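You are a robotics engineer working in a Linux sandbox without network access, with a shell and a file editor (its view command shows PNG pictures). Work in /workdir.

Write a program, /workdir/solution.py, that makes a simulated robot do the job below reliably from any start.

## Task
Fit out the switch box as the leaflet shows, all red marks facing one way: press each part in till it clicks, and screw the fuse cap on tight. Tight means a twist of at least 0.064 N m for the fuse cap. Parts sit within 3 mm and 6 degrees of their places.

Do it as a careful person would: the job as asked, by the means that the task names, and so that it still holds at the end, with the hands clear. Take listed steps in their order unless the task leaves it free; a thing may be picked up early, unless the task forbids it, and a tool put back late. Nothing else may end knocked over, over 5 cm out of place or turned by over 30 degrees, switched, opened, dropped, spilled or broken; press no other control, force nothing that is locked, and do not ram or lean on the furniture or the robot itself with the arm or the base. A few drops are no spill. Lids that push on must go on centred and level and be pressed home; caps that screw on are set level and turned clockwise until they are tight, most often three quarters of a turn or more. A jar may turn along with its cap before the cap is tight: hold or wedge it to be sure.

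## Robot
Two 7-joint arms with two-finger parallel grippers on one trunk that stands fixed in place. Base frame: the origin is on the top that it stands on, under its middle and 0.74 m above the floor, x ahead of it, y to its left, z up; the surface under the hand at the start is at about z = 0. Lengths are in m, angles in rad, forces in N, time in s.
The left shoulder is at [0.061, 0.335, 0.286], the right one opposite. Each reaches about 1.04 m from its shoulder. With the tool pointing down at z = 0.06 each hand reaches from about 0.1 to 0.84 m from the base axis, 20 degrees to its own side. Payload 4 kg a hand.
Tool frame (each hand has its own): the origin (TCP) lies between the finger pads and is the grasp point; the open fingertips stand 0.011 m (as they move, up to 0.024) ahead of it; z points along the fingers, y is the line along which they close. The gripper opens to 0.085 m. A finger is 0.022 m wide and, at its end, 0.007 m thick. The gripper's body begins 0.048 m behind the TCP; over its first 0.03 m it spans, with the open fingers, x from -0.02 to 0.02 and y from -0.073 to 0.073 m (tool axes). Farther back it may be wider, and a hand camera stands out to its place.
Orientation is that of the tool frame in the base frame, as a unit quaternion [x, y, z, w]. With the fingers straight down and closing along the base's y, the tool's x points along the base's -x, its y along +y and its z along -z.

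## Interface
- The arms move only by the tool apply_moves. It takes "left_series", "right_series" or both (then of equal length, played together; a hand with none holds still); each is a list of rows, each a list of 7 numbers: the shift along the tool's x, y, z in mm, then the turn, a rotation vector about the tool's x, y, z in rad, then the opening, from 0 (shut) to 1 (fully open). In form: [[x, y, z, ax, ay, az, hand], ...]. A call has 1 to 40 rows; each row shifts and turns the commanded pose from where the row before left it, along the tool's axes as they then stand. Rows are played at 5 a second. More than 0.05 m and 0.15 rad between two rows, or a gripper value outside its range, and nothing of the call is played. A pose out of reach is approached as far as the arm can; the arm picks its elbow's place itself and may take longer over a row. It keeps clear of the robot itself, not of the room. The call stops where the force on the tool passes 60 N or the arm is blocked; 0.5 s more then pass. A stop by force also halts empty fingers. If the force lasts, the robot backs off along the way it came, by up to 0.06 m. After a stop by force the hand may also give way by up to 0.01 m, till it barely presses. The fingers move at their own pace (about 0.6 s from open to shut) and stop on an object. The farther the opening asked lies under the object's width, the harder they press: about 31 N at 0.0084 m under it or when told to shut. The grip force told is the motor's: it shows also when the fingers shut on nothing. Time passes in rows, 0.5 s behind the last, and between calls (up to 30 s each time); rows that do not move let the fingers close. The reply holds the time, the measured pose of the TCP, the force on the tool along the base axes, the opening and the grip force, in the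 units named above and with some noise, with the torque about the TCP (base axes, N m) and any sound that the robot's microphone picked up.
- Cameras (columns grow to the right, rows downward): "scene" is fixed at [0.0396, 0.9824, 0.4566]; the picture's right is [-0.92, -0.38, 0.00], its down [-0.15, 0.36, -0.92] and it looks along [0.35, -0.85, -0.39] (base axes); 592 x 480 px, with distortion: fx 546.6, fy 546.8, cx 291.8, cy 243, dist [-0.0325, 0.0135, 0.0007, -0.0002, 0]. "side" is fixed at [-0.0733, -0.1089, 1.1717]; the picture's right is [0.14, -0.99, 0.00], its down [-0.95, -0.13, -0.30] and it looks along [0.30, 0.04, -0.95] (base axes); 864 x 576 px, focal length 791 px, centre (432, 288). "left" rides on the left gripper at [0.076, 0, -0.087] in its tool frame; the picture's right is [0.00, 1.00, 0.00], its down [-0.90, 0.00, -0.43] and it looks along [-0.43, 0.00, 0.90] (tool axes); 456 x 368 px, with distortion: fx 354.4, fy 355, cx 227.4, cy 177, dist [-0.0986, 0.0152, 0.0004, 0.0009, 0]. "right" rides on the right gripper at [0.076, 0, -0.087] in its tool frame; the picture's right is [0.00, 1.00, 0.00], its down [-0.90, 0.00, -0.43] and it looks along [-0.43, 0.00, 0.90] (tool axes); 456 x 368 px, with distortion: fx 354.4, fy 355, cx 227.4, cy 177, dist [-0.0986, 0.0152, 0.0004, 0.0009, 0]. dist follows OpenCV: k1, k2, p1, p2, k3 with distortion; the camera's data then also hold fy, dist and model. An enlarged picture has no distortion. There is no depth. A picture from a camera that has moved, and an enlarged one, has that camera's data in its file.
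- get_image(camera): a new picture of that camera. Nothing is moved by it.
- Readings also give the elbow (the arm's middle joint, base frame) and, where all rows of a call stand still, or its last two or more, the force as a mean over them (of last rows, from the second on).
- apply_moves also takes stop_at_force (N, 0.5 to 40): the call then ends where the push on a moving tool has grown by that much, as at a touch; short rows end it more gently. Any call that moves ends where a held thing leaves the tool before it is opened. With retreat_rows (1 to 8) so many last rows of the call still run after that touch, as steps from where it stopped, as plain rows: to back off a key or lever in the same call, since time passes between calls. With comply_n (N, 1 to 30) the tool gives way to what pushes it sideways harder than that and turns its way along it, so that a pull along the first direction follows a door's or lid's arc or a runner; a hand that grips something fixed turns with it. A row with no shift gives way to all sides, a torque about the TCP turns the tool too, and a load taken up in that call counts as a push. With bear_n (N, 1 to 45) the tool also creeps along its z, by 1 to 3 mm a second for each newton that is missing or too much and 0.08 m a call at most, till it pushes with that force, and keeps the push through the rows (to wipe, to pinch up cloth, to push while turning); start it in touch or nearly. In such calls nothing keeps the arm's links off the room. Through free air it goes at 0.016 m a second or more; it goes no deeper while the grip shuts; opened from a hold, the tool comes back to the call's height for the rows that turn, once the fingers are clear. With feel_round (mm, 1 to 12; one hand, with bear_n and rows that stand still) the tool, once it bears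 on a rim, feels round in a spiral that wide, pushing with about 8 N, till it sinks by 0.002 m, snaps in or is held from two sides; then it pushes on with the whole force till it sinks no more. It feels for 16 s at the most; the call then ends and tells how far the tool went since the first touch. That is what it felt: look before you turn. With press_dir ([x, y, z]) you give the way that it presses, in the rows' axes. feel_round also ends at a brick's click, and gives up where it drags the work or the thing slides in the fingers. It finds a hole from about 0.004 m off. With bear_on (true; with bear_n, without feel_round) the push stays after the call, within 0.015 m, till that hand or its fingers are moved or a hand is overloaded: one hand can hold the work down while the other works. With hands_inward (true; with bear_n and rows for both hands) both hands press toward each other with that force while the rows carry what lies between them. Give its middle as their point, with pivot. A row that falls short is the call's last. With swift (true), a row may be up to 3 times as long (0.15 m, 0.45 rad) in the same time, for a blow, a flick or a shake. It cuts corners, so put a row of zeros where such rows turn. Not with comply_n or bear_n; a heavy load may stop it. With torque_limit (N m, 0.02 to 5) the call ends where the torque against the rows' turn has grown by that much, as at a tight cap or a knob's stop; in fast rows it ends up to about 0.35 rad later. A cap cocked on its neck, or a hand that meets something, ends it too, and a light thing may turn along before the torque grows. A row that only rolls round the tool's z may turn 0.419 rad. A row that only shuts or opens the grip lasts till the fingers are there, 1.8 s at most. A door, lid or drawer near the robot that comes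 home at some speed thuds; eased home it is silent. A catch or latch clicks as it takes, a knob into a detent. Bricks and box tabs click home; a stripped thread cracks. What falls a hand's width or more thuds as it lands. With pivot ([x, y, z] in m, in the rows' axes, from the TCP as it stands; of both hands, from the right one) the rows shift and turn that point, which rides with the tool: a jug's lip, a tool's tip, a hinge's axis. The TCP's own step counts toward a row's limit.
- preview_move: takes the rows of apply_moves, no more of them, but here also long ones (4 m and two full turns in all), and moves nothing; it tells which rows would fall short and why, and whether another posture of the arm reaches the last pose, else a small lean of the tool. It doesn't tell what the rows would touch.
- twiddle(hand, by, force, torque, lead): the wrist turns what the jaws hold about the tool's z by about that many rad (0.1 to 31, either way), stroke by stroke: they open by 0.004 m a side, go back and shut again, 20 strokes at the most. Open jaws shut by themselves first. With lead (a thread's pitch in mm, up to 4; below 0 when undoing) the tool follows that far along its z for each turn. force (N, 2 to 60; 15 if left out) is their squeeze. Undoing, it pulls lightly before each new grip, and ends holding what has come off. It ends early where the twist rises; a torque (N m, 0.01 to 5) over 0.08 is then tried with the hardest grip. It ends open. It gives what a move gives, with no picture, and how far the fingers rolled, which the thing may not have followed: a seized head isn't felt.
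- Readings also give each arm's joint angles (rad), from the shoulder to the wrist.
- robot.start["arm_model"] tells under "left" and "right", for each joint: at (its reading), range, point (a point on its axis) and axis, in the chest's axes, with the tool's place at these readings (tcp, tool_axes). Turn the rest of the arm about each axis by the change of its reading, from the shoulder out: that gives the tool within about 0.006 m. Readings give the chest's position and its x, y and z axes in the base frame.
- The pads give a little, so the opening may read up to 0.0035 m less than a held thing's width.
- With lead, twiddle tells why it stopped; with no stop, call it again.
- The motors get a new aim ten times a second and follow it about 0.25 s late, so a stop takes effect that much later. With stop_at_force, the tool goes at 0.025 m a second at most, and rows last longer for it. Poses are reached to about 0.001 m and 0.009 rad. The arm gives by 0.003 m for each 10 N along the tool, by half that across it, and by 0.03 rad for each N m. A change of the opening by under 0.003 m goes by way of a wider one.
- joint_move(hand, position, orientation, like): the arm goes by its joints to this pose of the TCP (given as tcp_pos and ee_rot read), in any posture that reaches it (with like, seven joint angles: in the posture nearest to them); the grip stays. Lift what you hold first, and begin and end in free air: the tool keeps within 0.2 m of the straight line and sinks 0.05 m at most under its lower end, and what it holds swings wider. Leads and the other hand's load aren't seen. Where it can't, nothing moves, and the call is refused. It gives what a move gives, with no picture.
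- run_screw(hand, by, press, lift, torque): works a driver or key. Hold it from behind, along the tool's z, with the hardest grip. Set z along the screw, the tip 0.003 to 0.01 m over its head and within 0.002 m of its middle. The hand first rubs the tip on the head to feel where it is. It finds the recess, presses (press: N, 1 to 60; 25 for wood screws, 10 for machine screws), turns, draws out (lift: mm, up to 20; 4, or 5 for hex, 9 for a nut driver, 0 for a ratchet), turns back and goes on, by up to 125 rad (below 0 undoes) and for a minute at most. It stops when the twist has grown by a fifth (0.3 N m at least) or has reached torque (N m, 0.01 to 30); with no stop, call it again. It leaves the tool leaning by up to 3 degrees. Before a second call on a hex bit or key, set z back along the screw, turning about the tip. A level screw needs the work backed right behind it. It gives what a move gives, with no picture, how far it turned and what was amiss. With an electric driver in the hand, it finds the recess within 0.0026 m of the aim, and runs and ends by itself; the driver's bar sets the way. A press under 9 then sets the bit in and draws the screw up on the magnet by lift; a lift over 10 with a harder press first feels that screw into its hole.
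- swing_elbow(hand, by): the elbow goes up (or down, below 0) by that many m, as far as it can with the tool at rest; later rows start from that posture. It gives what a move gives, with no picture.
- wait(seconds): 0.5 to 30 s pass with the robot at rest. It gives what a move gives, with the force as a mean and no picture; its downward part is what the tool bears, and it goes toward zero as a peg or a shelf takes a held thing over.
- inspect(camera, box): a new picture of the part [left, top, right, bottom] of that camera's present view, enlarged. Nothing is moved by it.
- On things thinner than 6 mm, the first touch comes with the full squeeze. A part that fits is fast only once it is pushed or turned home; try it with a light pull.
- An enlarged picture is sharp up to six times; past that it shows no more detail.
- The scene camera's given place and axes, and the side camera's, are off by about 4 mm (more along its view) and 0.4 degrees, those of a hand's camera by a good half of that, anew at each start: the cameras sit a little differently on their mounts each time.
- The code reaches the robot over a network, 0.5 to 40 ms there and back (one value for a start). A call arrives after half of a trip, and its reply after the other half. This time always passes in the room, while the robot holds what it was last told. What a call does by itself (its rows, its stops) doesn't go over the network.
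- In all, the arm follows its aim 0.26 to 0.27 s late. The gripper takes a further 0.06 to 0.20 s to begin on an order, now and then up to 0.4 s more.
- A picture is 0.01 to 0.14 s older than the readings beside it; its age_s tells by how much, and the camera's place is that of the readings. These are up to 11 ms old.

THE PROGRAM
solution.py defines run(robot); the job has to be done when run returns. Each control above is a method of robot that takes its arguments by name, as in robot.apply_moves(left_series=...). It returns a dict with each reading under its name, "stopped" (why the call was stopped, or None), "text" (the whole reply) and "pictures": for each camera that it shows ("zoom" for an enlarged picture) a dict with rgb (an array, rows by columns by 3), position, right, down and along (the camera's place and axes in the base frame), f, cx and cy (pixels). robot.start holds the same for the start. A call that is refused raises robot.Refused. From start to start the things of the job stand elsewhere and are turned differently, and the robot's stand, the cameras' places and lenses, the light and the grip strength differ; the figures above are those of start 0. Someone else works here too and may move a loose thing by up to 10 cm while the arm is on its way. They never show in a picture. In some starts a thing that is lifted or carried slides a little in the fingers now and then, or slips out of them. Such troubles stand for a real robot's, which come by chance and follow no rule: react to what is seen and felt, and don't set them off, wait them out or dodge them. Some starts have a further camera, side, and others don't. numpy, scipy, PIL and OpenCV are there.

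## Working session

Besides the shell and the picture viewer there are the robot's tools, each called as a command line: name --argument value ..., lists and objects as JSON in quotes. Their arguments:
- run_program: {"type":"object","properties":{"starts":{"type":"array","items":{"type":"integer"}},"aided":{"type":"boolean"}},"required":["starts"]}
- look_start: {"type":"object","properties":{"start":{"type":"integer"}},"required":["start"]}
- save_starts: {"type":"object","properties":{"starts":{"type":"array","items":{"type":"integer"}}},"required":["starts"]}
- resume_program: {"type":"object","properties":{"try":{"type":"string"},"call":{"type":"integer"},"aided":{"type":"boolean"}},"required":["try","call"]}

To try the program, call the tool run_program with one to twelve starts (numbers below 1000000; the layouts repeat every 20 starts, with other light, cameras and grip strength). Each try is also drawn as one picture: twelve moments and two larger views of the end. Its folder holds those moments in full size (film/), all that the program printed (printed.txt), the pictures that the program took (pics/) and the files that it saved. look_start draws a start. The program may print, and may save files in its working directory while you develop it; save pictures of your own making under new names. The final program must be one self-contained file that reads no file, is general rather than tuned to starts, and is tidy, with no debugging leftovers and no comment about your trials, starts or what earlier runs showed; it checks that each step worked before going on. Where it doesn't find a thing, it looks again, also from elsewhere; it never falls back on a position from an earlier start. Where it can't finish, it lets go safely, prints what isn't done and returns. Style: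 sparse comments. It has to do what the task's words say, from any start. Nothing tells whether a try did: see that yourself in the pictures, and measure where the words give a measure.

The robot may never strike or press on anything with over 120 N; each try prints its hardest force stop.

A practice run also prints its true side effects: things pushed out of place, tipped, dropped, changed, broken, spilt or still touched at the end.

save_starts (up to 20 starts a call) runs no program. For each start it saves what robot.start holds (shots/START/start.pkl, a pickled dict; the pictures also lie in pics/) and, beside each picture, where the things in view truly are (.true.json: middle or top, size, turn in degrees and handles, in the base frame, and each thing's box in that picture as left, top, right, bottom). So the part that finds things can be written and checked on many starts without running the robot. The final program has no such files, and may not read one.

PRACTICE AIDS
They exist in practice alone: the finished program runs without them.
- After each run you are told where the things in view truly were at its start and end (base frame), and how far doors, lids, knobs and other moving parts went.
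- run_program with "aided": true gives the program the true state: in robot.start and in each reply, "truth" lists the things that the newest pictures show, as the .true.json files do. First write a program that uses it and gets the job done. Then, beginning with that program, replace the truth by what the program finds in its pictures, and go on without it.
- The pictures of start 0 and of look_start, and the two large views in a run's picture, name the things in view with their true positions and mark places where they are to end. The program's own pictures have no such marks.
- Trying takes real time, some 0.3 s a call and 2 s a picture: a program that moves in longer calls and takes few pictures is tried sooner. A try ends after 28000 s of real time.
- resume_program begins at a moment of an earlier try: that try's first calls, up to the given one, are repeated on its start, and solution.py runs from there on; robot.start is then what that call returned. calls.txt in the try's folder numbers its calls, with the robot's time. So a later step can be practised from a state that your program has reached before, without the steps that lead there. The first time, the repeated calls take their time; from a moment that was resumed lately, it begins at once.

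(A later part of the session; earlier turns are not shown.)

```bash
cd /workdir; cat src/geom.py src/parts.py
```

```text
import collections
import contextlib
import functools
import itertools

import cv2
import numpy as np
from scipy.sparse.csgraph import dijkstra
from scipy.spatial import ConvexHull, cKDTree
from scipy.spatial.transform import Rotation as Rot

MM = 0.001
X, Y, Z = np.eye(3)

# Mean and spread of log brightness, log red/blue and log green/magenta on faces that look up.
PAINTS = {
    'wood': (4.58, 0.51, 0.012, 0.45, 0.11, 0.025),
    'blue': (4.45, -0.55, -0.06, 0.45, 0.14, 0.025),
    'white': (5.3, 0.03, 0.01, 0.22, 0.06, 0.025),
    'cream': (5.25, 0.24, 0.07, 0.22, 0.06, 0.025),
    'grey': (4.93, -0.05, -0.01, 0.24, 0.06, 0.025),
    'lead': (4.68, -0.05, -0.01, 0.3, 0.06, 0.025),
    'steel': (4.9, -0.01, 0, 0.4, 0.09, 0.025),
    'black': (3.8, -0.02, -0.01, 0.5, 0.16, 0.03),
    'hole': (3.6, 0.1, 0.03, 0.4, 0.35, 0.08),
    'red': (4.55, 1.0, -0.47, 0.35, 0.42, 0.15),
    'green': (4.5, -0.2, 0.72, 0.35, 0.15, 0.2),
    'yellow': (4.68, 1.22, 0.46, 0.3, 0.25, 0.12),
    'brass': (4.55, 0.92, 0.27, 0.6, 0.3, 0.1),
    'bore': (3.25, 0.95, 0.17, 0.4, 0.55, 0.17),
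    'brown': (4.3, 0.58, -0.05, 0.36, 0.2, 0.025),
    'slate': (4.57, -0.17, 0.01, 0.27, 0.08, 0.02),
    'unknown': (0, 0, 0, 0.1, 0.1, 0.1),
}
# The colours of the table and of the box's top, by which the cameras are balanced, first roughly and then finely.
WOOD_COLOUR, BOX_COLOUR = (133, 98, 68), (81, 90, 98)
PAINT = {name: 2 * i for i, name in enumerate(PAINTS)}
# How much it counts that a light paint shows darker than it is, as in the hand's shadow.
SHADE = 0.65


def colour_table():
    """For each colour, how surely it is each paint, on a flat and on a steep face, and not the table or a tray."""
    rgb = np.indices((64,) * 3, np.float32).reshape(3, -1).T * 4 + 2
    tone = np.log(rgb + 12) @ np.float32([[1 / 3, 1, -0.5], [1 / 3, 0, 1], [1 / 3, -1, -0.5]])
    table = np.empty((len(rgb), 2 * len(PAINTS)), np.float32)
    for k, (model, steep) in enumerate(itertools.product(np.float32(list(PAINTS.values())), (0, 1))):
        mean = model[:3] * (1 - steep * np.float32([0.14, 0.3, 0.3]))
        spread = np.hypot(model[3:], steep * np.float32([0.25, 0.3, 0.04]))
        off = (tone - mean) / spread
        off[:, 0] *= np.where((off[:, 0] < 0) & (mean[0] > 4.5) & (k > 3), SHADE, 1)
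        table[:, k] = np.exp(-0.5 * np.square(off).sum(1))
    ground = table[:, PAINT['wood']] + table[:, PAINT['blue']]
    for k, near in enumerate(table.T):
        near /= near + 0.03 + ground * (k > 3)
    return table


LIKENESS = colour_table()
PAINT_BYTES, NEUTRAL = np.uint8(255 * LIKENESS), 89


def unit(v):
    return v / (np.linalg.norm(v, axis=-1, keepdims=True) + 1e-12)


def rot(axis, angle):
    return Rot.from_rotvec(np.multiply.outer(angle, axis)).as_matrix()


def rotvec(R):
    return Rot.from_matrix(R).as_rotvec()


def pose(R=None, p=(0, 0, 0)):
    T = np.eye(4)
    T[:3, 3] = p
    if R is not None:
        T[:3, :3] = R
    return T


def inv(T):
    return np.linalg.inv(T)


def apply(T, P):
    return P @ T[:3, :3].T + T[:3, 3]


def shifted(T, d):
    return pose(T[:3, :3], T[:3, 3] + d)


def ring(r, n=24):
    a = np.arange(n) * 2 * np.pi / n
    return r * np.c_[np.cos(a), np.sin(a)]


def rect(w, l):
    return np.array([[w, l], [-w, l], [-w, -l], [w, -l]]) / 2


def level(outline, z, at=(0, 0)):
    return np.c_[outline + at, np.full(len(outline), z)]


def block(w, l, z0, z1, at=(0, 0), r=0):
    if not r:
        return np.r_[level(rect(w, l), z0, at), level(rect(w, l), z1, at)]
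    ball = np.concatenate([level(ring(r * np.cos(a), 12), r * np.sin(a)) for a in np.radians(np.arange(-90, 91, 30))])
    return (block(w - 2 * r, l - 2 * r, z0 + r, z1 - r, at)[:, None] + ball).reshape(-1, 3)


def lathe(*profile, at=(0, 0), n=24):
    return np.concatenate([level(ring(r, n), z, at) for r, z in profile])


class Shape:
    """Convex solids and flat marks, given in mm as (points, paint), sampled along edges and faces."""

    def __init__(self, solids, marks=(), step=1.0, symmetry=1):
        self.solids, self.marks, self.symmetry = list(solids), list(marks), symmetry
        edges, faces, planes = [], [], []
        rng = np.random.default_rng(0)

        def add_edge(a, b, left, right, crease):
            n = max(1, round(np.linalg.norm(b - a) / step))
            points = a + np.outer((np.arange(n) + 0.5) / n, b - a)
            edges.append(np.c_[points, np.tile([*unit(b - a), *left, *right, crease, np.linalg.norm(b - a) / n], (n, 1))])

        for points, paint in solids:
            hull = ConvexHull(points)
            normal = hull.equations[:, :3]
            planes.append(np.unique(hull.equations.round(6), axis=0) * [1, 1, 1, MM])
            bend = np.einsum('nd,nkd->nk', normal, normal[hull.neighbors])
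            for i, k in np.argwhere((bend < 0.9999) & (hull.neighbors > np.arange(len(bend))[:, None])):
                add_edge(*points[np.delete(hull.simplices[i], k)], normal[i], normal[hull.neighbors[i, k]], bend[i, k] < 0.6)
            tri = points[hull.simplices]
            area = np.linalg.norm(np.cross(tri[:, 1] - tri[:, 0], tri[:, 2] - tri[:, 0]), axis=1) / 2
            n = int(area.sum() / (3 * step) ** 2) + 1
            pick = np.searchsorted(np.cumsum(area), (np.arange(n) + 0.5) / n * area.sum())
            spots = np.einsum('nk,nkd->nd', rng.dirichlet([1, 1, 1], n), tri[pick])
            faces.append(np.c_[spots, normal[pick], np.tile([area.sum() / n, PAINT[paint]], (n, 1))])
        faces = np.concatenate(faces)
        for outline, paint in marks:
            ahead, middle = np.roll(outline, -1, axis=0), outline.mean(0)
            up = np.cross(outline - middle, ahead - middle).sum(0) / 2
            area, up = np.linalg.norm(up), unit(up)
            for a, b in zip(outline, ahead):
                add_edge(a, b, up, up, True)
            faces = faces[(np.abs((faces[:, :3] - middle) @ up) > 0.6)
                          | (np.cross(ahead - outline, faces[:, None, :3] - outline) @ up < 0).any(1)]
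            spots = np.concatenate([middle + k * (outline[::len(outline) // 4] - middle) for k in (0.25, 0.55)]) + 0.3 * up
            weight = max(area, min(4 * area, 200)) / len(spots)
            faces = np.r_[faces, np.c_[spots, np.tile([*up, weight, PAINT[paint]], (len(spots), 1))]]
        edges = np.concatenate(edges)
        self.point, self.tangent, self.side = edges[:, :3] * MM, edges[:, 3:6], edges[:, 6:12].reshape(-1, 2, 3)
        self.crease, self.length = edges[:, 12] > 0, edges[:, 13]
        self.spot, self.normal, self.area, self.paint = faces[:, :3] * MM, faces[:, 3:6], faces[:, 6], faces[:, 7].astype(int)
        self.planes, self.first = np.concatenate(planes), np.cumsum([0] + [len(p) for p in planes[:-1]])
        corners = np.concatenate([s[0] for s in solids]) * MM
        self.corners = corners[ConvexHull(corners).vertices]
        self.middle = (corners.min(0) + corners.max(0)) / 2
        self.radius = np.linalg.norm(self.corners - self.middle, axis=1).max()
        cloud = np.r_[corners, self.point, self.spot]
        self.cloud = cloud[np.unique((cloud / (3 * step * MM)).round(), axis=0, return_index=True)[1]]
        self.templates = {}

    def hides(self, P, eye, margin=-0.15 * MM):
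        d = P @ self.planes[:, :3].T + self.planes[:, 3] - margin
        rate = self.planes[:, :3] @ eye + self.planes[:, 3] - margin - d
        t = -d / np.where(np.abs(rate) < 1e-9, 1e-9, rate)
        enter = np.maximum.reduceat(np.where(rate <= -1e-9, t, 0), self.first, axis=1)
        leave = np.minimum.reduceat(np.where(rate <= -1e-9, 1, t), self.first, axis=1)
        return (np.maximum(enter, 0) < np.minimum(leave, 1)).any(1)

    def distance(self, P):
        return np.maximum.reduceat(P @ self.planes[:, :3].T + self.planes[:, 3], self.first, axis=1).min(1)

    def edges_seen(self, eye):
        facing = np.einsum('nkd,nd->nk', self.side, unit(eye - self.point))
        front = (facing > 0).sum(1)
        i = np.flatnonzero((front == 1) | (front == 2) & self.crease & (facing.min(1) > 0.08))
        return i[~self.hides(self.point[i], eye)]

    def spots_seen(self, eye):
        facing = np.einsum('nd,nd->n', self.normal, unit(eye - self.spot))
        i = np.flatnonzero(facing > 0.15)
        i = i[~self.hides(self.spot[i], eye)]
        return i, self.area[i] * facing[i]


class View:
    """One undistorted picture with the pose of its camera."""

    def __init__(self, picture, mount=np.eye(4), gain=np.ones(3)):
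        axes = Rot.from_matrix(np.c_[picture['right'], picture['down'], picture['along']]).as_matrix()
        self.given, self.raw = pose(axes, picture['position']), picture['rgb']
        self.f, self.centre = picture['f'], np.array([picture['cx'], picture['cy']]) - 0.5
        self.size = np.array(self.raw.shape[1::-1])
        self.open = np.ones(self.raw.shape[:2], np.uint8)
        self.blockers, self.accounted = [], np.zeros((2, *self.open.shape), np.uint8)
        self.correct(mount, gain)

    def correct(self, mount, gain):
        """Allows for the camera's place on its mount and for its colour cast."""
        self.T = self.given @ mount
        self.rgb = cv2.GaussianBlur(np.minimum(self.raw * gain, 255 * min(*gain, 1)).astype(np.float32), (0, 0), 0.8)
        self.colour = (self.rgb.astype(np.int32) >> 2) @ np.int32([4096, 64, 1])
        View.evidence.cache_clear()

    @property
    def eye(self):
        return self.T[:3, 3]

    def project(self, P):
        c = (P - self.eye) @ self.T[:3, :3]
        return c[..., :2] / np.maximum(c[..., 2:], 1e-3) * self.f + self.centre

    def ground(self, uv, z):
        d = np.concatenate([(uv - self.centre) / self.f, np.ones_like(uv[..., :1])], -1) @ self.T[:3, :3].T
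        return self.eye + d * (z - self.eye[2]) / np.minimum(d[..., 2:], -1e-3)

    def scale(self, p):
        return self.f / ((p - self.eye) @ self.T[:3, 2])

    def shows(self, P, border=3):
        uv, rays = self.project(P), unit(P - self.eye)
        ok = ((uv > border) & (uv < self.size - 1 - border)).all(1)
        for shape, T, margin in self.blockers:
            middle = apply(T, shape.middle)
            near = ok & (np.linalg.norm(np.cross(rays, middle - self.eye), axis=1) < shape.radius + margin)
            if near.any():
                ok[near] = ~shape.hides(apply(inv(T), P[near]), apply(inv(T), self.eye), margin)
        return ok

    def outline(self, shape, T):
        """Indices, places, pixels and pixel normals of the shape's visible edge samples."""
        i = shape.edges_seen(apply(inv(T), self.eye))
        i = i[self.shows(apply(T, shape.point[i]))]
        P = apply(T, shape.point[i])
        uv = self.project(P)
        t = self.project(P + 1e-4 * shape.tangent[i] @ T[:3, :3].T) - uv
        seen = np.linalg.norm(t, axis=1) / (1e-4 * self.scale(P)) * shape.length[i]
        return i, P, uv, unit(t[:, ::-1] * [1, -1]), seen

    def draw(self, pieces, T):
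        paints = np.zeros_like(self.open)
        for points, paint in sorted(pieces, key=lambda piece: piece[0][:, 2].max()):
            uv = self.project(apply(T, points * MM)).clip(-5000, 5000).round().astype(np.int32)
            cv2.fillConvexPoly(paints, cv2.convexHull(uv), PAINT[paint])
        return paints

    def cover(self, shape, T, grow=0):
        return cv2.dilate(self.draw(shape.solids, T), np.ones((2 * grow + 1,) * 2)) > 0

    def account_for(self, shape, T):
        """Notes the edges and paints that a known thing explains, so that they are no evidence of another."""
        paints, (_, P, uv, _, _) = self.draw(shape.solids + shape.marks, T), self.outline(shape, T)
        for pixel, scale in zip(uv.round().astype(int).tolist(), self.scale(P)):
            cv2.circle(self.accounted[0], pixel, int(0.0016 * scale) + 1, 1, -1)
        self.accounted[1] |= (paints > 0) & (np.maximum(LIKENESS[self.colour, paints], LIKENESS[self.colour, paints + 1]) > 0.7)

    def pick(self, image, P):
        u, v = np.moveaxis(np.clip(self.project(P) + 1.5, 0, self.size + 1).astype(int), -1, 0)
        return np.pad(image, 1)[v, u]

    @functools.lru_cache(4)
    def evidence(self):
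        """Maps at four scales that speak for edges by direction and for paints by slope."""
        dx, dy = (cv2.Sobel(self.rgb, -1, 1 - a, a) / 4 for a in (0, 1))
        xx, yy, xy = (dx * dx).sum(2), (dy * dy).sum(2), (dx * dy).sum(2)
        strength = np.clip((np.sqrt(xx + yy) / (np.linalg.norm(self.rgb, axis=2) + 40) - 0.025) / 0.1, 0, 1)
        turn = np.arctan2(2 * xy, xx - yy)[..., None] - np.arange(8, dtype=np.float32) * np.pi / 4
        edges = np.uint8(255 * strength[..., None] * np.maximum(np.cos(turn), 0) ** 2)
        m, maps = np.dstack([edges, PAINT_BYTES[self.colour]]), []
        for layers, accounted in zip((m[..., :8], m[..., 8:]), self.accounted > 0):
            layers[accounted] = np.minimum(layers[accounted], NEUTRAL)
        m[self.open == 0] = NEUTRAL
        for _ in range(4):
            maps.append(np.pad(cv2.GaussianBlur(m, (3, 3), 0.6), ((1, 1), (1, 1), (0, 0)), constant_values=NEUTRAL))
            m[..., :8] = cv2.dilate(m[..., :8].copy(), np.ones((3, 3)))
            m = cv2.resize(m, None, fx=0.5, fy=0.5)
        return maps


def sample(image, uv):
    uv = uv.astype(np.float32)
    return cv2.remap(image, uv[..., 0], uv[..., 1], cv2.INTER_LINEAR, borderMode=cv2.BORDER_REPLICATE)


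def find_edges(view, uv, normal, reach):
    """Offset in pixels to the likeliest edge along each normal, and its contrast."""
    n = int(reach) + 3
    steps = np.arange(-n - 1, n + 2)
    line = uv[:, None] + steps[:, None] * normal[:, None]
    aside = 1.2 * normal[:, None, ::-1] * [1, -1]
    profile = (sample(view.rgb, line) + sample(view.rgb, line + aside) + sample(view.rgb, line - aside)) / 3
    slope = np.linalg.norm(profile[:, 2:] - profile[:, :-2], axis=2)
    contrast = slope / (np.linalg.norm(profile[:, 1:-1], axis=2) + 40)
    a, b, c = slope[:, :-2], slope[:, 1:-1], slope[:, 2:]
    worth = np.where((b >= a) & (b > c), np.sqrt(np.minimum(contrast[:, 1:-1], 0.25)), 0)
    k = np.argmax(worth * np.exp(-(steps[2:-2] / reach) ** 2), axis=1)
    rows = np.arange(len(uv))
    a, b, c = a[rows, k], b[rows, k], c[rows, k]
    return steps[2:-2][k] + (a - c) / np.minimum(2 * (a - 2 * b + c), -1e-6), worth[rows, k] ** 2


def edge_terms(view, shape, T, reach):
    """Edge misses in m, their weights, and their slopes by a shift and a turn of the shape about its middle."""
    i, P, uv, normal, seen = view.outline(shape, T)
    if not len(i):
        return i, P, np.zeros((0, 3)), np.zeros(0), np.zeros(0), seen
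    scale = view.scale(P)
    miss, contrast = find_edges(view, uv, normal, max(reach * scale.mean(), 1.5))
    pull = np.c_[normal, -np.einsum('nd,nd->n', normal, uv - view.centre) / view.f] @ view.T[:3, :3].T
    return i, P, pull, miss / scale, np.clip((contrast - 0.012) / 0.04, 0, 1), seen


def nudge(T, d, about):
    R = Rot.from_rotvec(d[3:]).as_matrix()
    return pose(R, about + d[:3] - R @ about) @ T


def refine(shape, views, T, slack, reaches=(3, 2, 1.2, 0.7, 0.5), axes=np.eye(3)):
    """Fits the pose to the pictures' edges; slack is the leeway for shifts and turns along the given axes."""
    start, frame = T, np.kron(np.eye(2), axes)
    prior = frame @ np.diag(1 / np.square(slack)) @ frame.T
    for reach in np.array(reaches) * MM:
        middle = apply(T, shape.middle)
        _, P, pull, miss, sure, seen = (np.concatenate(v) for v in zip(*(edge_terms(v, shape, T, reach) for v in views)))
        J = np.c_[pull, np.cross(P - middle, pull)]
        off = np.r_[middle - apply(start, shape.middle), rotvec(T[:3, :3] @ start[:3, :3].T)]
        d = np.zeros(6)
        for width in (1, 0.5, 0.35):
            w = sure * seen / (1 + ((miss - J @ d) / (width * reach)) ** 2) ** 2 / (1.5 * reach) ** 2
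            d = np.linalg.solve(J.T * w @ J + prior, J.T * w @ miss - prior @ off)
        T = nudge(T, d, middle)
    return T


def support(shape, views, T, within=0.6 * MM):
    """Share of the visible outline that lies on edges in the pictures, and the visible length in mm."""
    found = total = 0
    for view in views:
        i, P, _, miss, sure, seen = edge_terms(view, shape, T, within)
        if len(i):
            found += (sure * seen)[np.abs(miss) < max(within, 1 / view.scale(P).mean())].sum()
            total += seen.sum()
    return found / max(total, 1), total


def calibrate(shape, views, T, slack):
    """Fits the camera's place on its mount together with the pose of one thing seen from several sides."""
    mount, prior = np.eye(4), np.diag(1 / np.square([*slack, 0.004, 0.004, 0.004, 0.007, 0.007, 0.007]))
    off = np.zeros(12)
    for reach in np.array([14, 12, 10, 8, 6, 5, 4, 3, 2, 1.5, 1, 0.7, 0.7]) * MM:
        middle, rows = apply(T, shape.middle), []
        for view in views:
            view.T = view.given @ mount
            _, P, pull, miss, sure, seen = edge_terms(view, shape, T, reach)
            R = view.T[:3, :3]
            slopes = np.c_[pull, np.cross(P - middle, pull), -pull @ R, -np.cross(P - view.eye, pull) @ R]
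            rows.append((slopes, miss, sure * seen))
        J, miss, sure = (np.concatenate(v) for v in zip(*rows))
        d = np.zeros(12)
        for width in (1, 0.5, 0.35):
            w = sure / (1 + ((miss - J @ d) / (width * reach)) ** 2) ** 2 / (1.5 * reach) ** 2
            d = np.linalg.solve(J.T * w @ J + prior, J.T * w @ miss - prior @ off)
        off += d
        T, mount = nudge(T, d[:6], middle), mount @ nudge(np.eye(4), d[6:], np.zeros(3))
    for view in views:
        view.T = view.given @ mount
    return T, mount


def top_colour(shape, views, T):
    """The colour in which the pictures show the plain top of the shape."""
    P = apply(T, shape.spot[(shape.normal[:, 2] > 0.9) & (shape.paint == PAINT[shape.solids[0][1]])])
    return np.median(np.concatenate([sample(view.raw, view.project(P[view.shows(P)])[None])[0] for view in views]), axis=0)
from geom import *

SLOT_X, SLOT_Y = (-62.5, -37.5, 0, 50), (42, -42)
RACK_PLACES = (('fuse', (61, -95, 0)), ('frame', (-42, 15, 7)), ('frame', (-42, 100, 7)))
BAR, KNOB_RIBS = 5.7 * MM, 12
THREE_PINS, TWO_PINS = ((3.9, (0, 11.1)), (2.9, (9.55, -11.1)), (2.9, (-9.55, -11.1))), ((2.9, (9.55, 0)), (2.9, (-9.55, 0)))


def module(width, paint):
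    return [(block(width, 45, 18.2, 30), paint), (block(width - 4.4, 40, 0, 18.2), 'black')]


def holes(pattern, z):
    return [(level(ring(r, 16), z, at), 'hole') for r, at in pattern]


def pins(pattern, z):
    return [(lathe((r - 0.4, 0), (r - 0.4, z), at=at, n=12), 'brass') for r, at in pattern]


def switch(width):
    rocker, mark = block(width - 5, 36, 30, 31), level(rect(10, 6), 0, (0, 12))
    rocker[4:, 2], mark[:, 2] = 32.6 + 0.075 * rocker[4:, 1], 32.7 + 0.075 * mark[:, 1]
    return Shape(module(width, 'white') + [(rocker, 'white')], [(mark, 'red')])


def dial():
    dots = [(level(ring(1.15, 8), 30, (19.7 * np.sin(a), 19.7 * np.cos(a))), 'black') for a in np.arange(1, 6) * np.pi / 3.5]
    dots.append((level(ring(1.9, 12), 30, (0, 19.8)), 'red'))
    return Shape(module(49.2, 'white') + [(lathe((3, 30), (3, 41)), 'steel')], dots)


def rack():
    solids = [(block(7, 154, 0, 7, (x, 57)), 'grey') for x in (-102, 18)]
    solids.append((lathe((9.1, 0), (9.1, 12.2), at=RACK_PLACES[0][1][:2]), 'black'))
    stands = ((-92, THREE_PINS), (-7, TWO_PINS))
    return Shape(solids + [(block(49.6, 47.6, 0, 19.3, (x, -95)), 'grey') for x, _ in stands],
                 [(outline + [x, -95, 0], paint) for x, pattern in stands for outline, paint in holes(pattern, 19.3)], 1.5)


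def leaflet():
    sheet, prop = (np.array([(x, y, z) for x in (-w, w) for y, z in side])
                   for w, side in ((210, ((0, 0), (2, 0), (135, 265), (137, 265))), (208, ((4, 0), (193, 0), (138, 260)))))
    return Shape([(sheet, 'white'), (prop, 'unknown')], step=4)


def trunk():
    mast = np.r_[level(ring(19, 12), 110, (-8, 0)), level(ring(19, 12), 800, (-215, 0))]
    solids = lathe((51, 0), (51, 46)), lathe((40, 46), (40, 92)), block(190, 60, 90, 112, (-23, 0)), mast
    return Shape([(points, 'unknown') for points in solids], step=3)


SHAPES = {
    'box': Shape([(block(199, 159, 0, 42), 'slate'), (block(14, 15, 14, 28, (0, 87)), 'black')],
                 [(level(rect(46.3 if x >= 0 else 21.3, 41), 42, (x, y)), 'black') for x in SLOT_X for y in SLOT_Y], 2.5),
    'pilot lamp': Shape(module(24.2, 'white') + [(block(15.7, 29.8, 30, 33), 'red')], symmetry=2),
    'narrow switch': switch(24.2),
    'wide switch': switch(49.2),
    'three-pin socket': Shape(module(49.3, 'cream'), holes(THREE_PINS, 30)),
    'two-pin socket': Shape(module(49.3, 'grey'), holes(TWO_PINS, 30), symmetry=2),
    'fan regulator': dial(),
    'fuse holder': Shape(module(24.0, 'black') + [(lathe((6.7, 30), (6.7, 36)), 'brass')],
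                         [(level(ring(4.4, 16), 36), 'bore')], symmetry=2),
    'frame': Shape([(block(163, 5.7, 0, 10, (0, y)), 'brown') for y in (-26.7, 26.7)]
                   + [(block(5.7, 54, 0, 9.8, (x, 0)), 'brown') for x in (-78.65, 78.65)], step=1.5, symmetry=2),
    'fuse': Shape([(lathe((3.05, 0), (3.05, 31.7), n=16), 'steel')], symmetry=12),
    'knob': Shape([(lathe((14.9, 0), (14.9, 12), (14.3, 15.3), (13.3, 16.5), n=32), 'lead')],
                  [(level(rect(3, 10.7), 16.9, (0, 6.7)), 'red')]),
    'fuse cap': Shape([(lathe((11, 0), (11, 18.5), (9, 20), n=32), 'black')],
                      [(level(ring(6.1, 16), 20), 'yellow')], symmetry=12),
    'adaptor': Shape([(block(39.8, 41.8, 16.5, 48, r=2.6), 'white')] + pins(THREE_PINS, 16.5), holes(THREE_PINS, 48)),
    'night lamp': Shape([(block(40, 33.8, 16, 36, r=2.6), 'white'),
                         (lathe((14, 36), (15.2, 47), (12.6, 55.6), (6.6, 61)), 'green')] + pins(TWO_PINS, 16), symmetry=2),
    'tray': Shape([(block(292, 302, 0, 4), 'blue')] + [(block(290, 9, 0, 16, (0, y)), 'blue') for y in (-155.5, 155.5)]
                  + [(block(9, 300, 0, 16, (x, 0)), 'blue') for x in (-150.5, 150.5)], step=2.5, symmetry=2),
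    'rack': rack(),
    'leaflet': leaflet(),
    'trunk': trunk(),
    'arm base': Shape([(lathe((52, 0), (56, 340), n=12), 'unknown')], step=3),
}
```

```bash
cd /workdir; cat src/job.py src/arm.py
```

```text
from scout import *

# The leaflet's steps: kind, place of its foot in the box's frame, and height of the foot where it first touches (mm).
Step = collections.namedtuple('Step', 'kind seat entry')
BACK_ROW = ('pilot lamp', 'narrow switch', 'three-pin socket', 'fan regulator')
FRONT_ROW = ('fuse holder', 'narrow switch', 'two-pin socket', 'wide switch')
STEPS = [Step(kind, (x, y, 24), 42) for y, row in zip(SLOT_Y, (BACK_ROW, FRONT_ROW)) for x, kind in zip(SLOT_X, row)]
STEPS += [Step('frame', (0, y, 42), 54) for y in SLOT_Y]
STEPS += [Step('fuse', (SLOT_X[0], SLOT_Y[1], 36), 60), Step('knob', (SLOT_X[3], SLOT_Y[0], 54), 65),
          Step('fuse cap', (SLOT_X[0], SLOT_Y[1], 58), 68),
          Step('adaptor', (SLOT_X[2], SLOT_Y[0], 38.5), 54), Step('night lamp', (SLOT_X[2], SLOT_Y[1], 38), 54)]
# Opening of the fingers, and height above the foot, at which the fingertips press a part home (mm).
PRESS = {kind: (37, 30) for kind in PARTS} | {
    'frame': (50, 10), 'fuse': (0, 31.7), 'knob': (0, 16.5), 'adaptor': (10, 48), 'night lamp': (0, 61)}
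SILENT = ('fuse', 'fuse cap')
# Parts that would unlatch their module if they were pulled out again.
RIDERS = ('knob', 'adaptor', 'night lamp')
CAP_TWIST, CAP_GRASP = 0.12, pose(DOWN, (0.005 + tip(0.022)) * Z)
ATTEMPTS = 20


class Job:
    def __init__(self, robot):
        self.room = Room(robot)
        self.scout, self.planner = Scout(self.room), Planner(self.room)
        self.todo, self.fitted, self.flaws = list(STEPS), [], []
        self.flips, self.turned, self.tight = 0, 0, False

    def place(self, step):
        return self.room.box.T @ pose(p=np.multiply(step.seat, MM))

    def goals(self, step):
        """Poses in which the part may be let go at its seat, and their costs. The fuse may fall the last bit."""
        goals = twins(SHAPES[step.kind], self.place(step))
        if step.kind == 'fuse':
            return np.concatenate([lifted(goals, h) for h in (0.005, 0.01, 0.015)]), np.repeat([0, 0.4, 1], len(goals))
        return goals, np.zeros(len(goals))

    def pick(self, arm, part, grasp):
        """Takes the part up, unless a closer look shows that it is not as thought."""
        room, planned = self.room, part.T @ grasp
        part.failed.append((arm, planned))
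        room.rise(arm)
        arm.grip(WIDEST)
        room.travel(arm, backed(planned, STAND_OFF))
        seen = self.scout.examine(arm, part)
        self.scout.scan(arm)
        if seen not in room.things or not seen.sure:
            return False
        if seen.kind != part.kind or np.abs(seen.T - part.T)[:3].max(0) @ [1, 0, 1, 15] > 0.25:
            part.failed.pop()
            return False
        T, across = seen.T @ grasp, width(seen, grasp)
        opening, space = self.planner.opening(seen, grasp)
        if space < -0.0005:
            return False
        arm.grip(opening)
        arm.go(backed(T, 0.045))
        arm.line(T, 0.005, stop_at_force=5)
        if np.linalg.norm(arm.T[:3, 3] - T[:3, 3]) > 0.003:
            arm.line(backed(T, 0.06))
            raise Trouble(f'the fingers did not get round the {part.kind}')
        arm.grip(across - 0.015)
        off = inv(arm.T) @ T
        arm.held, arm.origin, arm.grasp = seen, seen.T, grasp @ inv(pose(rot(Y, rotvec(off[:3, :3])[1]), off[:3, 3] * (X + Z)))
        room.things.remove(seen)
        if arm.gap > across + 0.002 or not arm.holding or arm.line(lifted(arm.aim, 0.012), 0.004, stop_at_force=6):
            self.let_go(arm, opening)
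            self.scout.forget(seen)
            raise Trouble(f'the {part.kind} did not come up in the grip')
        room.rise(arm)
        return True

    def let_go(self, arm, opening):
        arm.held = None
        arm.grip(opening)
        arm.line(backed(arm.aim, 0.05), 0.015)
        self.room.rise(arm)

    def put_down(self, arm, goal):
        part = arm.held
        self.room.travel(arm, lifted(goal, 0.026) @ arm.grasp)
        arm.line(lifted(goal, -0.004) @ arm.grasp, 0.0013, stop_at_force=2.5)
        if part.T[2, 3] > goal[2, 3] + 0.009:
            arm.bear(8, feel_round=3)
        part.views, part.looks, part.sure = [], 0, part.upright
        part.inverted &= part.T[2, 2] > -0.3
        self.room.things.append(part)
        self.let_go(arm, arm.span + 0.008)

    def recover(self):
        """Frees both hands, putting back what they hold."""
        for arm in self.room.arms:
            if arm.held and not arm.holding:
                self.scout.forget(arm.held)
                arm.held = None
            self.room.rise(arm)
            if arm.held:
                self.put_down(arm, arm.origin)

    def choose(self, kind):
        """The best known part of the kind: first any that lies on the box; of the frames, the one that lies first on the rack."""
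        first = [rack.T @ [*np.multiply(RACK_PLACES[1][1], MM), 1] for rack in self.room.of('rack') if kind == 'frame']
        self.scout.seek(kind)
        parts = [part for part in self.room.of(kind) if part.sure]
        if not parts:
            raise Trouble(f'no {kind} was found')
        return max(parts, key=lambda part: part.fit - 0.1 * len(part.failed) + 3 * self.room.on_box(part) + 2 * part.inverted
                   + any(np.linalg.norm(part.T[:, 3] - at) < 0.04 for at in first))

    def shift(self, part, plan):
        arm, grasp, goal, _ = plan
        if self.pick(arm, part, grasp):
            self.put_down(arm, goal)

    def fetch(self, step):
        """Takes up a part for fitting and gives the arm; or else moves it, or what is in the way, to a better place."""
        part = self.choose(step.kind)
        others = [thing for thing in self.room.of(*PARTS) if thing.sure and thing is not part]
        for thing in filter(self.room.on_box, others):
            if detour := self.planner.staging(thing):
                return self.shift(thing, detour)
        plan = None if part.inverted else self.planner.transfer(part, *self.goals(step), True)
        detour = None if plan and plan[3] < (7 if part.kind == 'fuse' else 3) else self.planner.staging(part)
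        if plan and (not detour or plan[3] < detour[3] + 1.5):
            return plan[0] if self.pick(plan[0], part, plan[1]) else None
        if detour:
            return self.shift(part, detour)
        for leaflet in self.room.of('leaflet'):
            if leaflet.distance(part.corners).min() < 0.1 and leaflet.margin > -0.005:
                leaflet.margin -= 0.005
                return None
        for thing in sorted(others, key=lambda thing: thing.distance(part.corners).min()):
            if thing.distance(part.corners).min() < 0.07 and (detour := self.planner.staging(thing)):
                return self.shift(thing, detour)
        self.scout.forget(part)
        raise Trouble(f'no way to grip the {part.kind}')

    def line_up(self, arm, step):
        """Brings the held part to just over its seat, going by the newest pictures of the box; gives its goal."""
        room = self.room
        for _ in range(5):
            goal = self.planner.goal(arm, *self.goals(step))
            if goal is None:
                raise Trouble(f'the {step.kind} cannot be fitted as it is held')
            place = inv(room.box.T) @ goal
            room.travel(arm, aloft(goal @ arm.grasp, arm.outline()))
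            if step.kind == 'knob':
                turn = stripe(arm.held.T, self.scout.look(arm, arm.held.corners, 0.005, arm.held))
                if abs(turn) > 0.3:
                    raise Trouble('the knob is not held as thought')
                arm.grasp = pose(rot(Z, -turn)) @ arm.grasp
            for height in (13, 7):
                if not self.scout.track_box(arm):
                    break
                goal = room.box.T @ place
                if self.planner.goal(arm, goal[None], np.zeros(1)) is None:
                    break
                arm.go(lifted(goal, (step.entry + height) * MM - goal[2, 3]) @ arm.grasp)
            else:
                return goal
        raise Trouble(f'the {step.kind} could not be lined up')

    def push_in(self, arm, goal, entry):
        """Lowers the held part and presses it home; tells whether it got there, and whether it clicked."""
        part, clicks = arm.held, self.room.clicks

        def state():
            clicked = self.room.clicks > clicks
            return part.T[2, 3] < (entry - 0.004 if clicked else goal[2, 3] + 0.004), clicked

        arm.line(lifted(goal, (entry + 0.0015 - goal[2, 3]) * (part.kind != 'fuse')) @ arm.grasp, 0.0013, stop_at_force=3)
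        if part.kind != 'fuse':
            arm.bear(7, 14)
        if part.T[2, 3] > entry - 0.003:
            arm.bear(8, feel_round=3)
        for force in () if part.kind in SILENT else (12, 18, 25):
            if part.T[2, 3] < entry - 0.003 and not all(state()):
                arm.bear(force)
        return state()

    def reach(self, arm, step, grasp, height):
        """Brings the empty hand over a grasp of a fitted part, going by a new picture of the box; gives the grasp's pose."""
        self.room.travel(arm, aloft(self.place(step) @ grasp, arm.outline()))
        if not self.scout.track_box(arm):
            raise Trouble('the box has been moved')
        arm.go(lifted(self.place(step) @ grasp, height))
        return self.place(step) @ grasp

    def tighten(self, step):
        """Screws the cap on, stroke by stroke, till the twist rises. One that jams early sits cocked, and is undone."""
        arm, grasp, stroke = self.planner.stroke(self.place(step), CAP_GRASP)
        arm.grip(0.034)
        T, stopped = self.reach(arm, step, grasp, 0.025), None
        if arm.line(T, 0.004, stop_at_force=4):
            raise Trouble('the fingers did not get round the fuse cap')
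        for _ in range(int(6 * np.pi / stroke)):
            arm.line(T)
            arm.go(T)
            stopped = arm.twiddle(stroke, 15, torque=CAP_TWIST)
            self.turned += abs(arm.readings['fingers rolled'])
            if stopped:
                break
        self.tight = 'torque' in (stopped or '') and self.turned > np.pi
        if self.turned <= np.pi:
            arm.twiddle(-self.turned - 0.5, 30)
            self.turned = 0
        self.let_go(arm, 0.036)
        if not self.tight:
            raise Trouble('the fuse cap is not tight yet')

    def press(self, step):
        """Presses a fitted part home with the fingertips, on its rim or its top."""
        room, (gap, height), turn = self.room, np.multiply(PRESS[step.kind], MM), 0
        if step.kind == 'three-pin socket' and any(other.kind == 'adaptor' for other in self.fitted):
            gap, turn = 0.0425, np.pi / 2
        G = np.array([pose(rot(Z, turn + k * np.pi) @ rot(Y, lean) @ DOWN) @ pose(p=-tip(gap) * Z)
                      for k in (0, 1) for lean in (0, 0.2, -0.2)])
        G = lifted(G, height + 0.011 * np.abs(G[:, 2, 0]))
        costs = [strain(arm, self.place(step) @ G, 0.05) + (arm is not room.active) * 0.1 for arm in room.arms]
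        k, i = np.unravel_index(np.argmin(costs), np.shape(costs))
        arm, clicks = room.arms[k], room.clicks
        arm.grip(gap)
        arm.line(lifted(self.reach(arm, step, G[i], 0.022), -0.002), 0.0015, stop_at_force=4)
        for force in (4,) if step.kind == 'fuse' else (8, 16, 26):
            if room.clicks <= clicks:
                arm.bear(force)
        room.rise(arm)

    def latch(self):
        """Presses parts home, the newest and those near it first, till every one has been heard to click."""
        newest, latching = self.fitted[-1], [step for step in self.fitted if step.kind not in SILENT]
        for step in sorted(latching, key=lambda step: np.linalg.norm(np.subtract(step.seat, newest.seat) * [1, 1, 0.1])):
            if self.room.clicks < len(latching):
                self.press(step)
        if self.room.clicks < len(latching):
            self.flaws.append(f'making the {newest.kind} click')
        self.room.readings['clicks'] = len(latching)

    def seated(self, arm, step, least=0.5):
        """Checks by eye that the part sits at its seat; if it does, it is ticked off and counts as a piece of the box."""
        box, shape, T = self.room.box, SHAPES[step.kind], self.place(step)
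        view = self.scout.look(arm, apply(T, shape.corners), 0.01)
        if judged(step.kind, T, [view], (0.001, 0.001, 0.002, 0.01, 0.01, 0.02)).fit < least:
            return False
        if step.kind == 'knob' and abs(stripe(T, view)) > np.radians(6):
            self.flaws.append('setting the knob to its mark')
        solids, marks = ([(points + step.seat, paint) for points, paint in pieces] for pieces in (shape.solids, shape.marks))
        box.shape = Shape(box.shape.solids + solids, box.shape.marks + marks, 2)
        self.todo.remove(step)
        self.fitted.append(step)
        self.scout.wanted[step.kind] -= 1
        return True

    def fell_in(self, step):
        """Whether a lost fuse has dropped into its holder."""
        arm = self.scout.visit(self.place(step)[:3, 3], 0.25)
        return self.scout.track_box(arm) and self.seated(arm, step)

    def fit(self):
        """Fits the next part. A frame that doesn't click on one row is tried on the other, and then turned over."""
        kind = self.todo[0].kind
        if kind == 'fuse' and kind in self.scout.missing() and self.fell_in(self.todo[0]):
            return True
        arm = self.fetch(self.todo[0])
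        if not arm:
            return False
        steps = [step for step in self.todo if step.kind == kind] if kind == 'frame' else self.todo[:1]
        for step, last in zip(itertools.cycle(steps), (False, False, True)):
            home, clicked = self.push_in(arm, self.line_up(arm, step), step.entry * MM)
            if home and last and not clicked and kind == 'frame' and self.flips < 2:
                arm.held.inverted, self.flips = True, self.flips + 1
            elif home and (clicked or last or kind in SILENT + RIDERS):
                break
            self.room.rise(arm)
        else:
            raise Trouble(f'the {kind} did not click in')
        if kind != 'fuse':
            arm.bear(3, 4)
        self.let_go(arm, arm.span + 0.007)
        if not self.seated(arm, step, 0.35 if clicked else 0.5):
            self.scout.doubt(self.place(step)[:3, 3])
            raise Trouble(f'the {kind} does not sit as it should')
        return True

    def persist(self, action, *arguments):
        """Tries an action till it no longer runs into trouble or asks to be done again."""
        for _ in range(ATTEMPTS):
            try:
                self.recover()
                if action(*arguments) is not False:
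                    return
            except (Trouble, ArithmeticError, LookupError, ValueError, cv2.error) as trouble:
                print(f'Trying again: {trouble}.')
        raise Trouble('too many tries')

    def work(self):
        self.persist(self.scout.survey)
        self.persist(self.scout.seek)
        self.scout.box_used = True
        while self.todo:
            self.persist(self.fit)
            if self.fitted[-1].kind in SILENT:
                self.persist(self.press if self.fitted[-1].kind == 'fuse' else self.tighten, self.fitted[-1])
            self.persist(self.latch)
            for thing in self.room.things:
                thing.margin = MARGINS.get(thing.kind, 0)

    def finish(self):
        """Leaves the hands empty and clear; a part that can't be put back is set down where it is."""
        with contextlib.suppress(Trouble):
            self.recover()
        for arm in self.room.arms:
            if arm.holding:
                arm.line(lifted(arm.T, -arm.held.corners[:, 2].min()), 0.005, stop_at_force=3)
                self.let_go(arm, arm.span + 0.008)
        for arm in self.room.arms:
            self.room.park(arm)


def run(robot):
    job = Job(robot)
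    for stage in (job.work, job.finish):
        try:
            stage()
        except Exception as trouble:
            print(f'Stopped: {trouble}.')
    left = job.flaws + [step.kind for step in job.todo] + ['tightening the fuse cap'] * (not job.tight)
    print(f'Not done: {", ".join(left)}.' if left else 'The switch box is fitted out.')
from see import *
from kin import *

STILL = [0, 0, 0, 0, 0, 0]
SLIP_ALARM = 'left the tool'
THREAD = 2
# Balls that cover an arm: shares of foot, shoulder, elbow, wrist and TCP, and radius.
BALLS = np.array([[1 - s, s, 0, 0, 0, 0.055] for s in (0.2, 0.45, 0.7, 1)]
                 + [[0, 1 - s, s, 0, 0, 0.06] for s in np.arange(1, 7) / 6]
                 + [[0, 0, 1 - s, s, 0, 0.055] for s in np.arange(1, 6) / 5]
                 + [[0, 0, 0, 1 - s, s, 0.05] for s in (0.2, 0.4)]
                 + [[0, 0, 0, 0.35, 0.65, 0.11], [0, 0, 0, 0.05, 0.95, 0.07]])


class Trouble(Exception):
    pass


class Refusal(Trouble):
    pass


class Arm:
    """One arm with its gripper and camera."""

    def __init__(self, robot, hand, readings):
        self.robot, self.hand, self.readings = robot, hand, readings
        self.chain = Chain(robot.start['arm_model'][hand], np.array(robot.start['chest position']))
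        self.lens = robot.start['pictures'][hand]
        self.camera, self.mount, self.gain = inv(self.T) @ View(self.lens).given, np.eye(4), np.ones(3)
        self.aim, self.opening, self.home = self.T, WIDEST, None
        self.trail, self.barred = collections.deque([self.q], 12), []
        self.held = self.grasp = self.origin = None

    def read(self, name):
        return np.array(self.readings[f'{self.hand}_{name}'])

    @property
    def T(self):
        return pose(Rot.from_quat(self.read('ee_rot')).as_matrix(), self.read('tcp_pos'))

    @property
    def q(self):
        return self.read('joint angles')

    @property
    def gap(self):
        return float(self.read('finger_gap'))

    @property
    def span(self):
        return width(self.held, self.grasp)

    @property
    def holding(self):
        return bool(self.held) and self.gap > max(self.span - 0.009, 0.0012)

    def call(self, control, **arguments):
        """Runs a control, counts the latches heard to take or give, and tells why it stopped, if it did."""
        try:
            reply = getattr(self.robot, control)(**arguments)
        except self.robot.Refused as refusal:
            raise Refusal(f'{control} refused: {refusal}') from None
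        self.readings.update(reply)
        heard = ' '.join(line for line in reply['text'].splitlines() if line.startswith('heard'))
        self.readings['clicks'] += heard.count('snap') - heard.count('pop')
        if self.held:
            self.held.T = self.T @ inv(self.grasp)
            if not self.holding:
                self.aim = self.T
                raise Trouble(f'the {self.held.kind} slipped out of the fingers')
        return reply['stopped']

    def rows(self, rows, **options):
        series = [[*map(float, row), self.opening / WIDEST] for row in rows]
        stopped = self.call('apply_moves', **{f'{self.hand}_series': series}, **options)
        for row in rows:
            self.aim = self.aim @ pose(Rot.from_rotvec(row[3:]).as_matrix(), np.array(row[:3]) * MM)
        if stopped or 'bear_n' in options:
            self.aim = self.T
        return stopped

    def line(self, T, step=0.03, **options):
        D = inv(self.aim) @ T
        turn = rotvec(D[:3, :3])
        n = min(int(max(np.linalg.norm(D[:3, 3]) / step, np.linalg.norm(turn) / 0.14)) + 1, 40)
        stopped = self.rows([[*Rot.from_rotvec(-turn * i / n).apply(D[:3, 3]) / n / MM, *turn / n] for i in range(n)], **options)
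        return self.line(T, step, **options) if SLIP_ALARM in (stopped or '') else stopped

    def bear(self, force, rows=6, **options):
        """Pushes straight down, giving way sideways unless other options are given."""
        self.rows([STILL] * rows, bear_n=force, press_dir=(-self.T[2, :3]).tolist(), **options or {'comply_n': 1})

    def grip(self, opening):
        if opening != self.opening:
            self.opening = float(np.clip(opening, 0, WIDEST))
            self.rows([STILL])

    def twiddle(self, by, force, **options):
        stopped = self.call('twiddle', hand=self.hand, by=by, force=force, lead=THREAD * np.sign(by), **options)
        self.aim, self.opening = self.T, self.gap
        return stopped

    def go(self, T, q=None):
        if q is None:
            (q,), (valid,) = self.chain.solve(T[None], 0.01)
            if not valid:
                raise Trouble('out of reach')
        stopped = self.call('joint_move', hand=self.hand, position=T[:3, 3].tolist(), like=q.tolist(),
                            orientation=Rot.from_matrix(T[:3, :3]).as_quat().tolist())
        self.aim = self.T if stopped else T
        self.trail.append(q)
        if SLIP_ALARM in (stopped or ''):
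            self.go(T, q)
        elif stopped:
            raise Trouble(stopped)

    def picture(self, P=None, pad=0):
        """An undistorted picture of the whole view, or an enlarged one of the points P."""
        size = np.array(self.lens['rgb'].shape[1::-1])
        low, high = np.zeros(2), size
        if P is not None:
            c = apply(inv(self.T @ self.camera @ self.mount), P)
            x = np.clip(c[:, :2] / c[:, 2:], -1, 1)
            x *= 1 + self.lens.get('dist', [0])[0] * (x ** 2).sum(1, keepdims=True)
            uv = x * self.lens['f'] + [self.lens['cx'], self.lens['cy']]
            pad = pad / c[:, 2].mean() * self.lens['f']
            low, high = np.clip(uv.min(0) - pad, 0, size - 40), np.clip(uv.max(0) + pad, 40, size)
        reply = self.robot.inspect(camera=self.hand, box=[int(v) for v in (*low, *high)])
        return View(reply['pictures']['zoom'], self.mount, self.gain)

    def body(self, q):
        """The centres of the arm's balls and the tool's poses in postures q."""
        L = self.chain.links(q)
        T = L[:, 6] @ self.chain.tool
        joints = [L[:, j, :3, :3] @ self.chain.point[j] + L[:, j, :3, 3] for j in (1, 3, 5)]
        return BALLS[:, :5] @ np.stack([joints[0] * (X + Y), *joints, T[:, :3, 3]], 1), T

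    def outline(self):
        """Points on the gripper and on what it holds, in the tool's frame."""
        cloud = gripper(self.gap).cloud
        return np.r_[cloud, apply(inv(self.grasp), self.held.shape.corners)] if self.held else cloud
```

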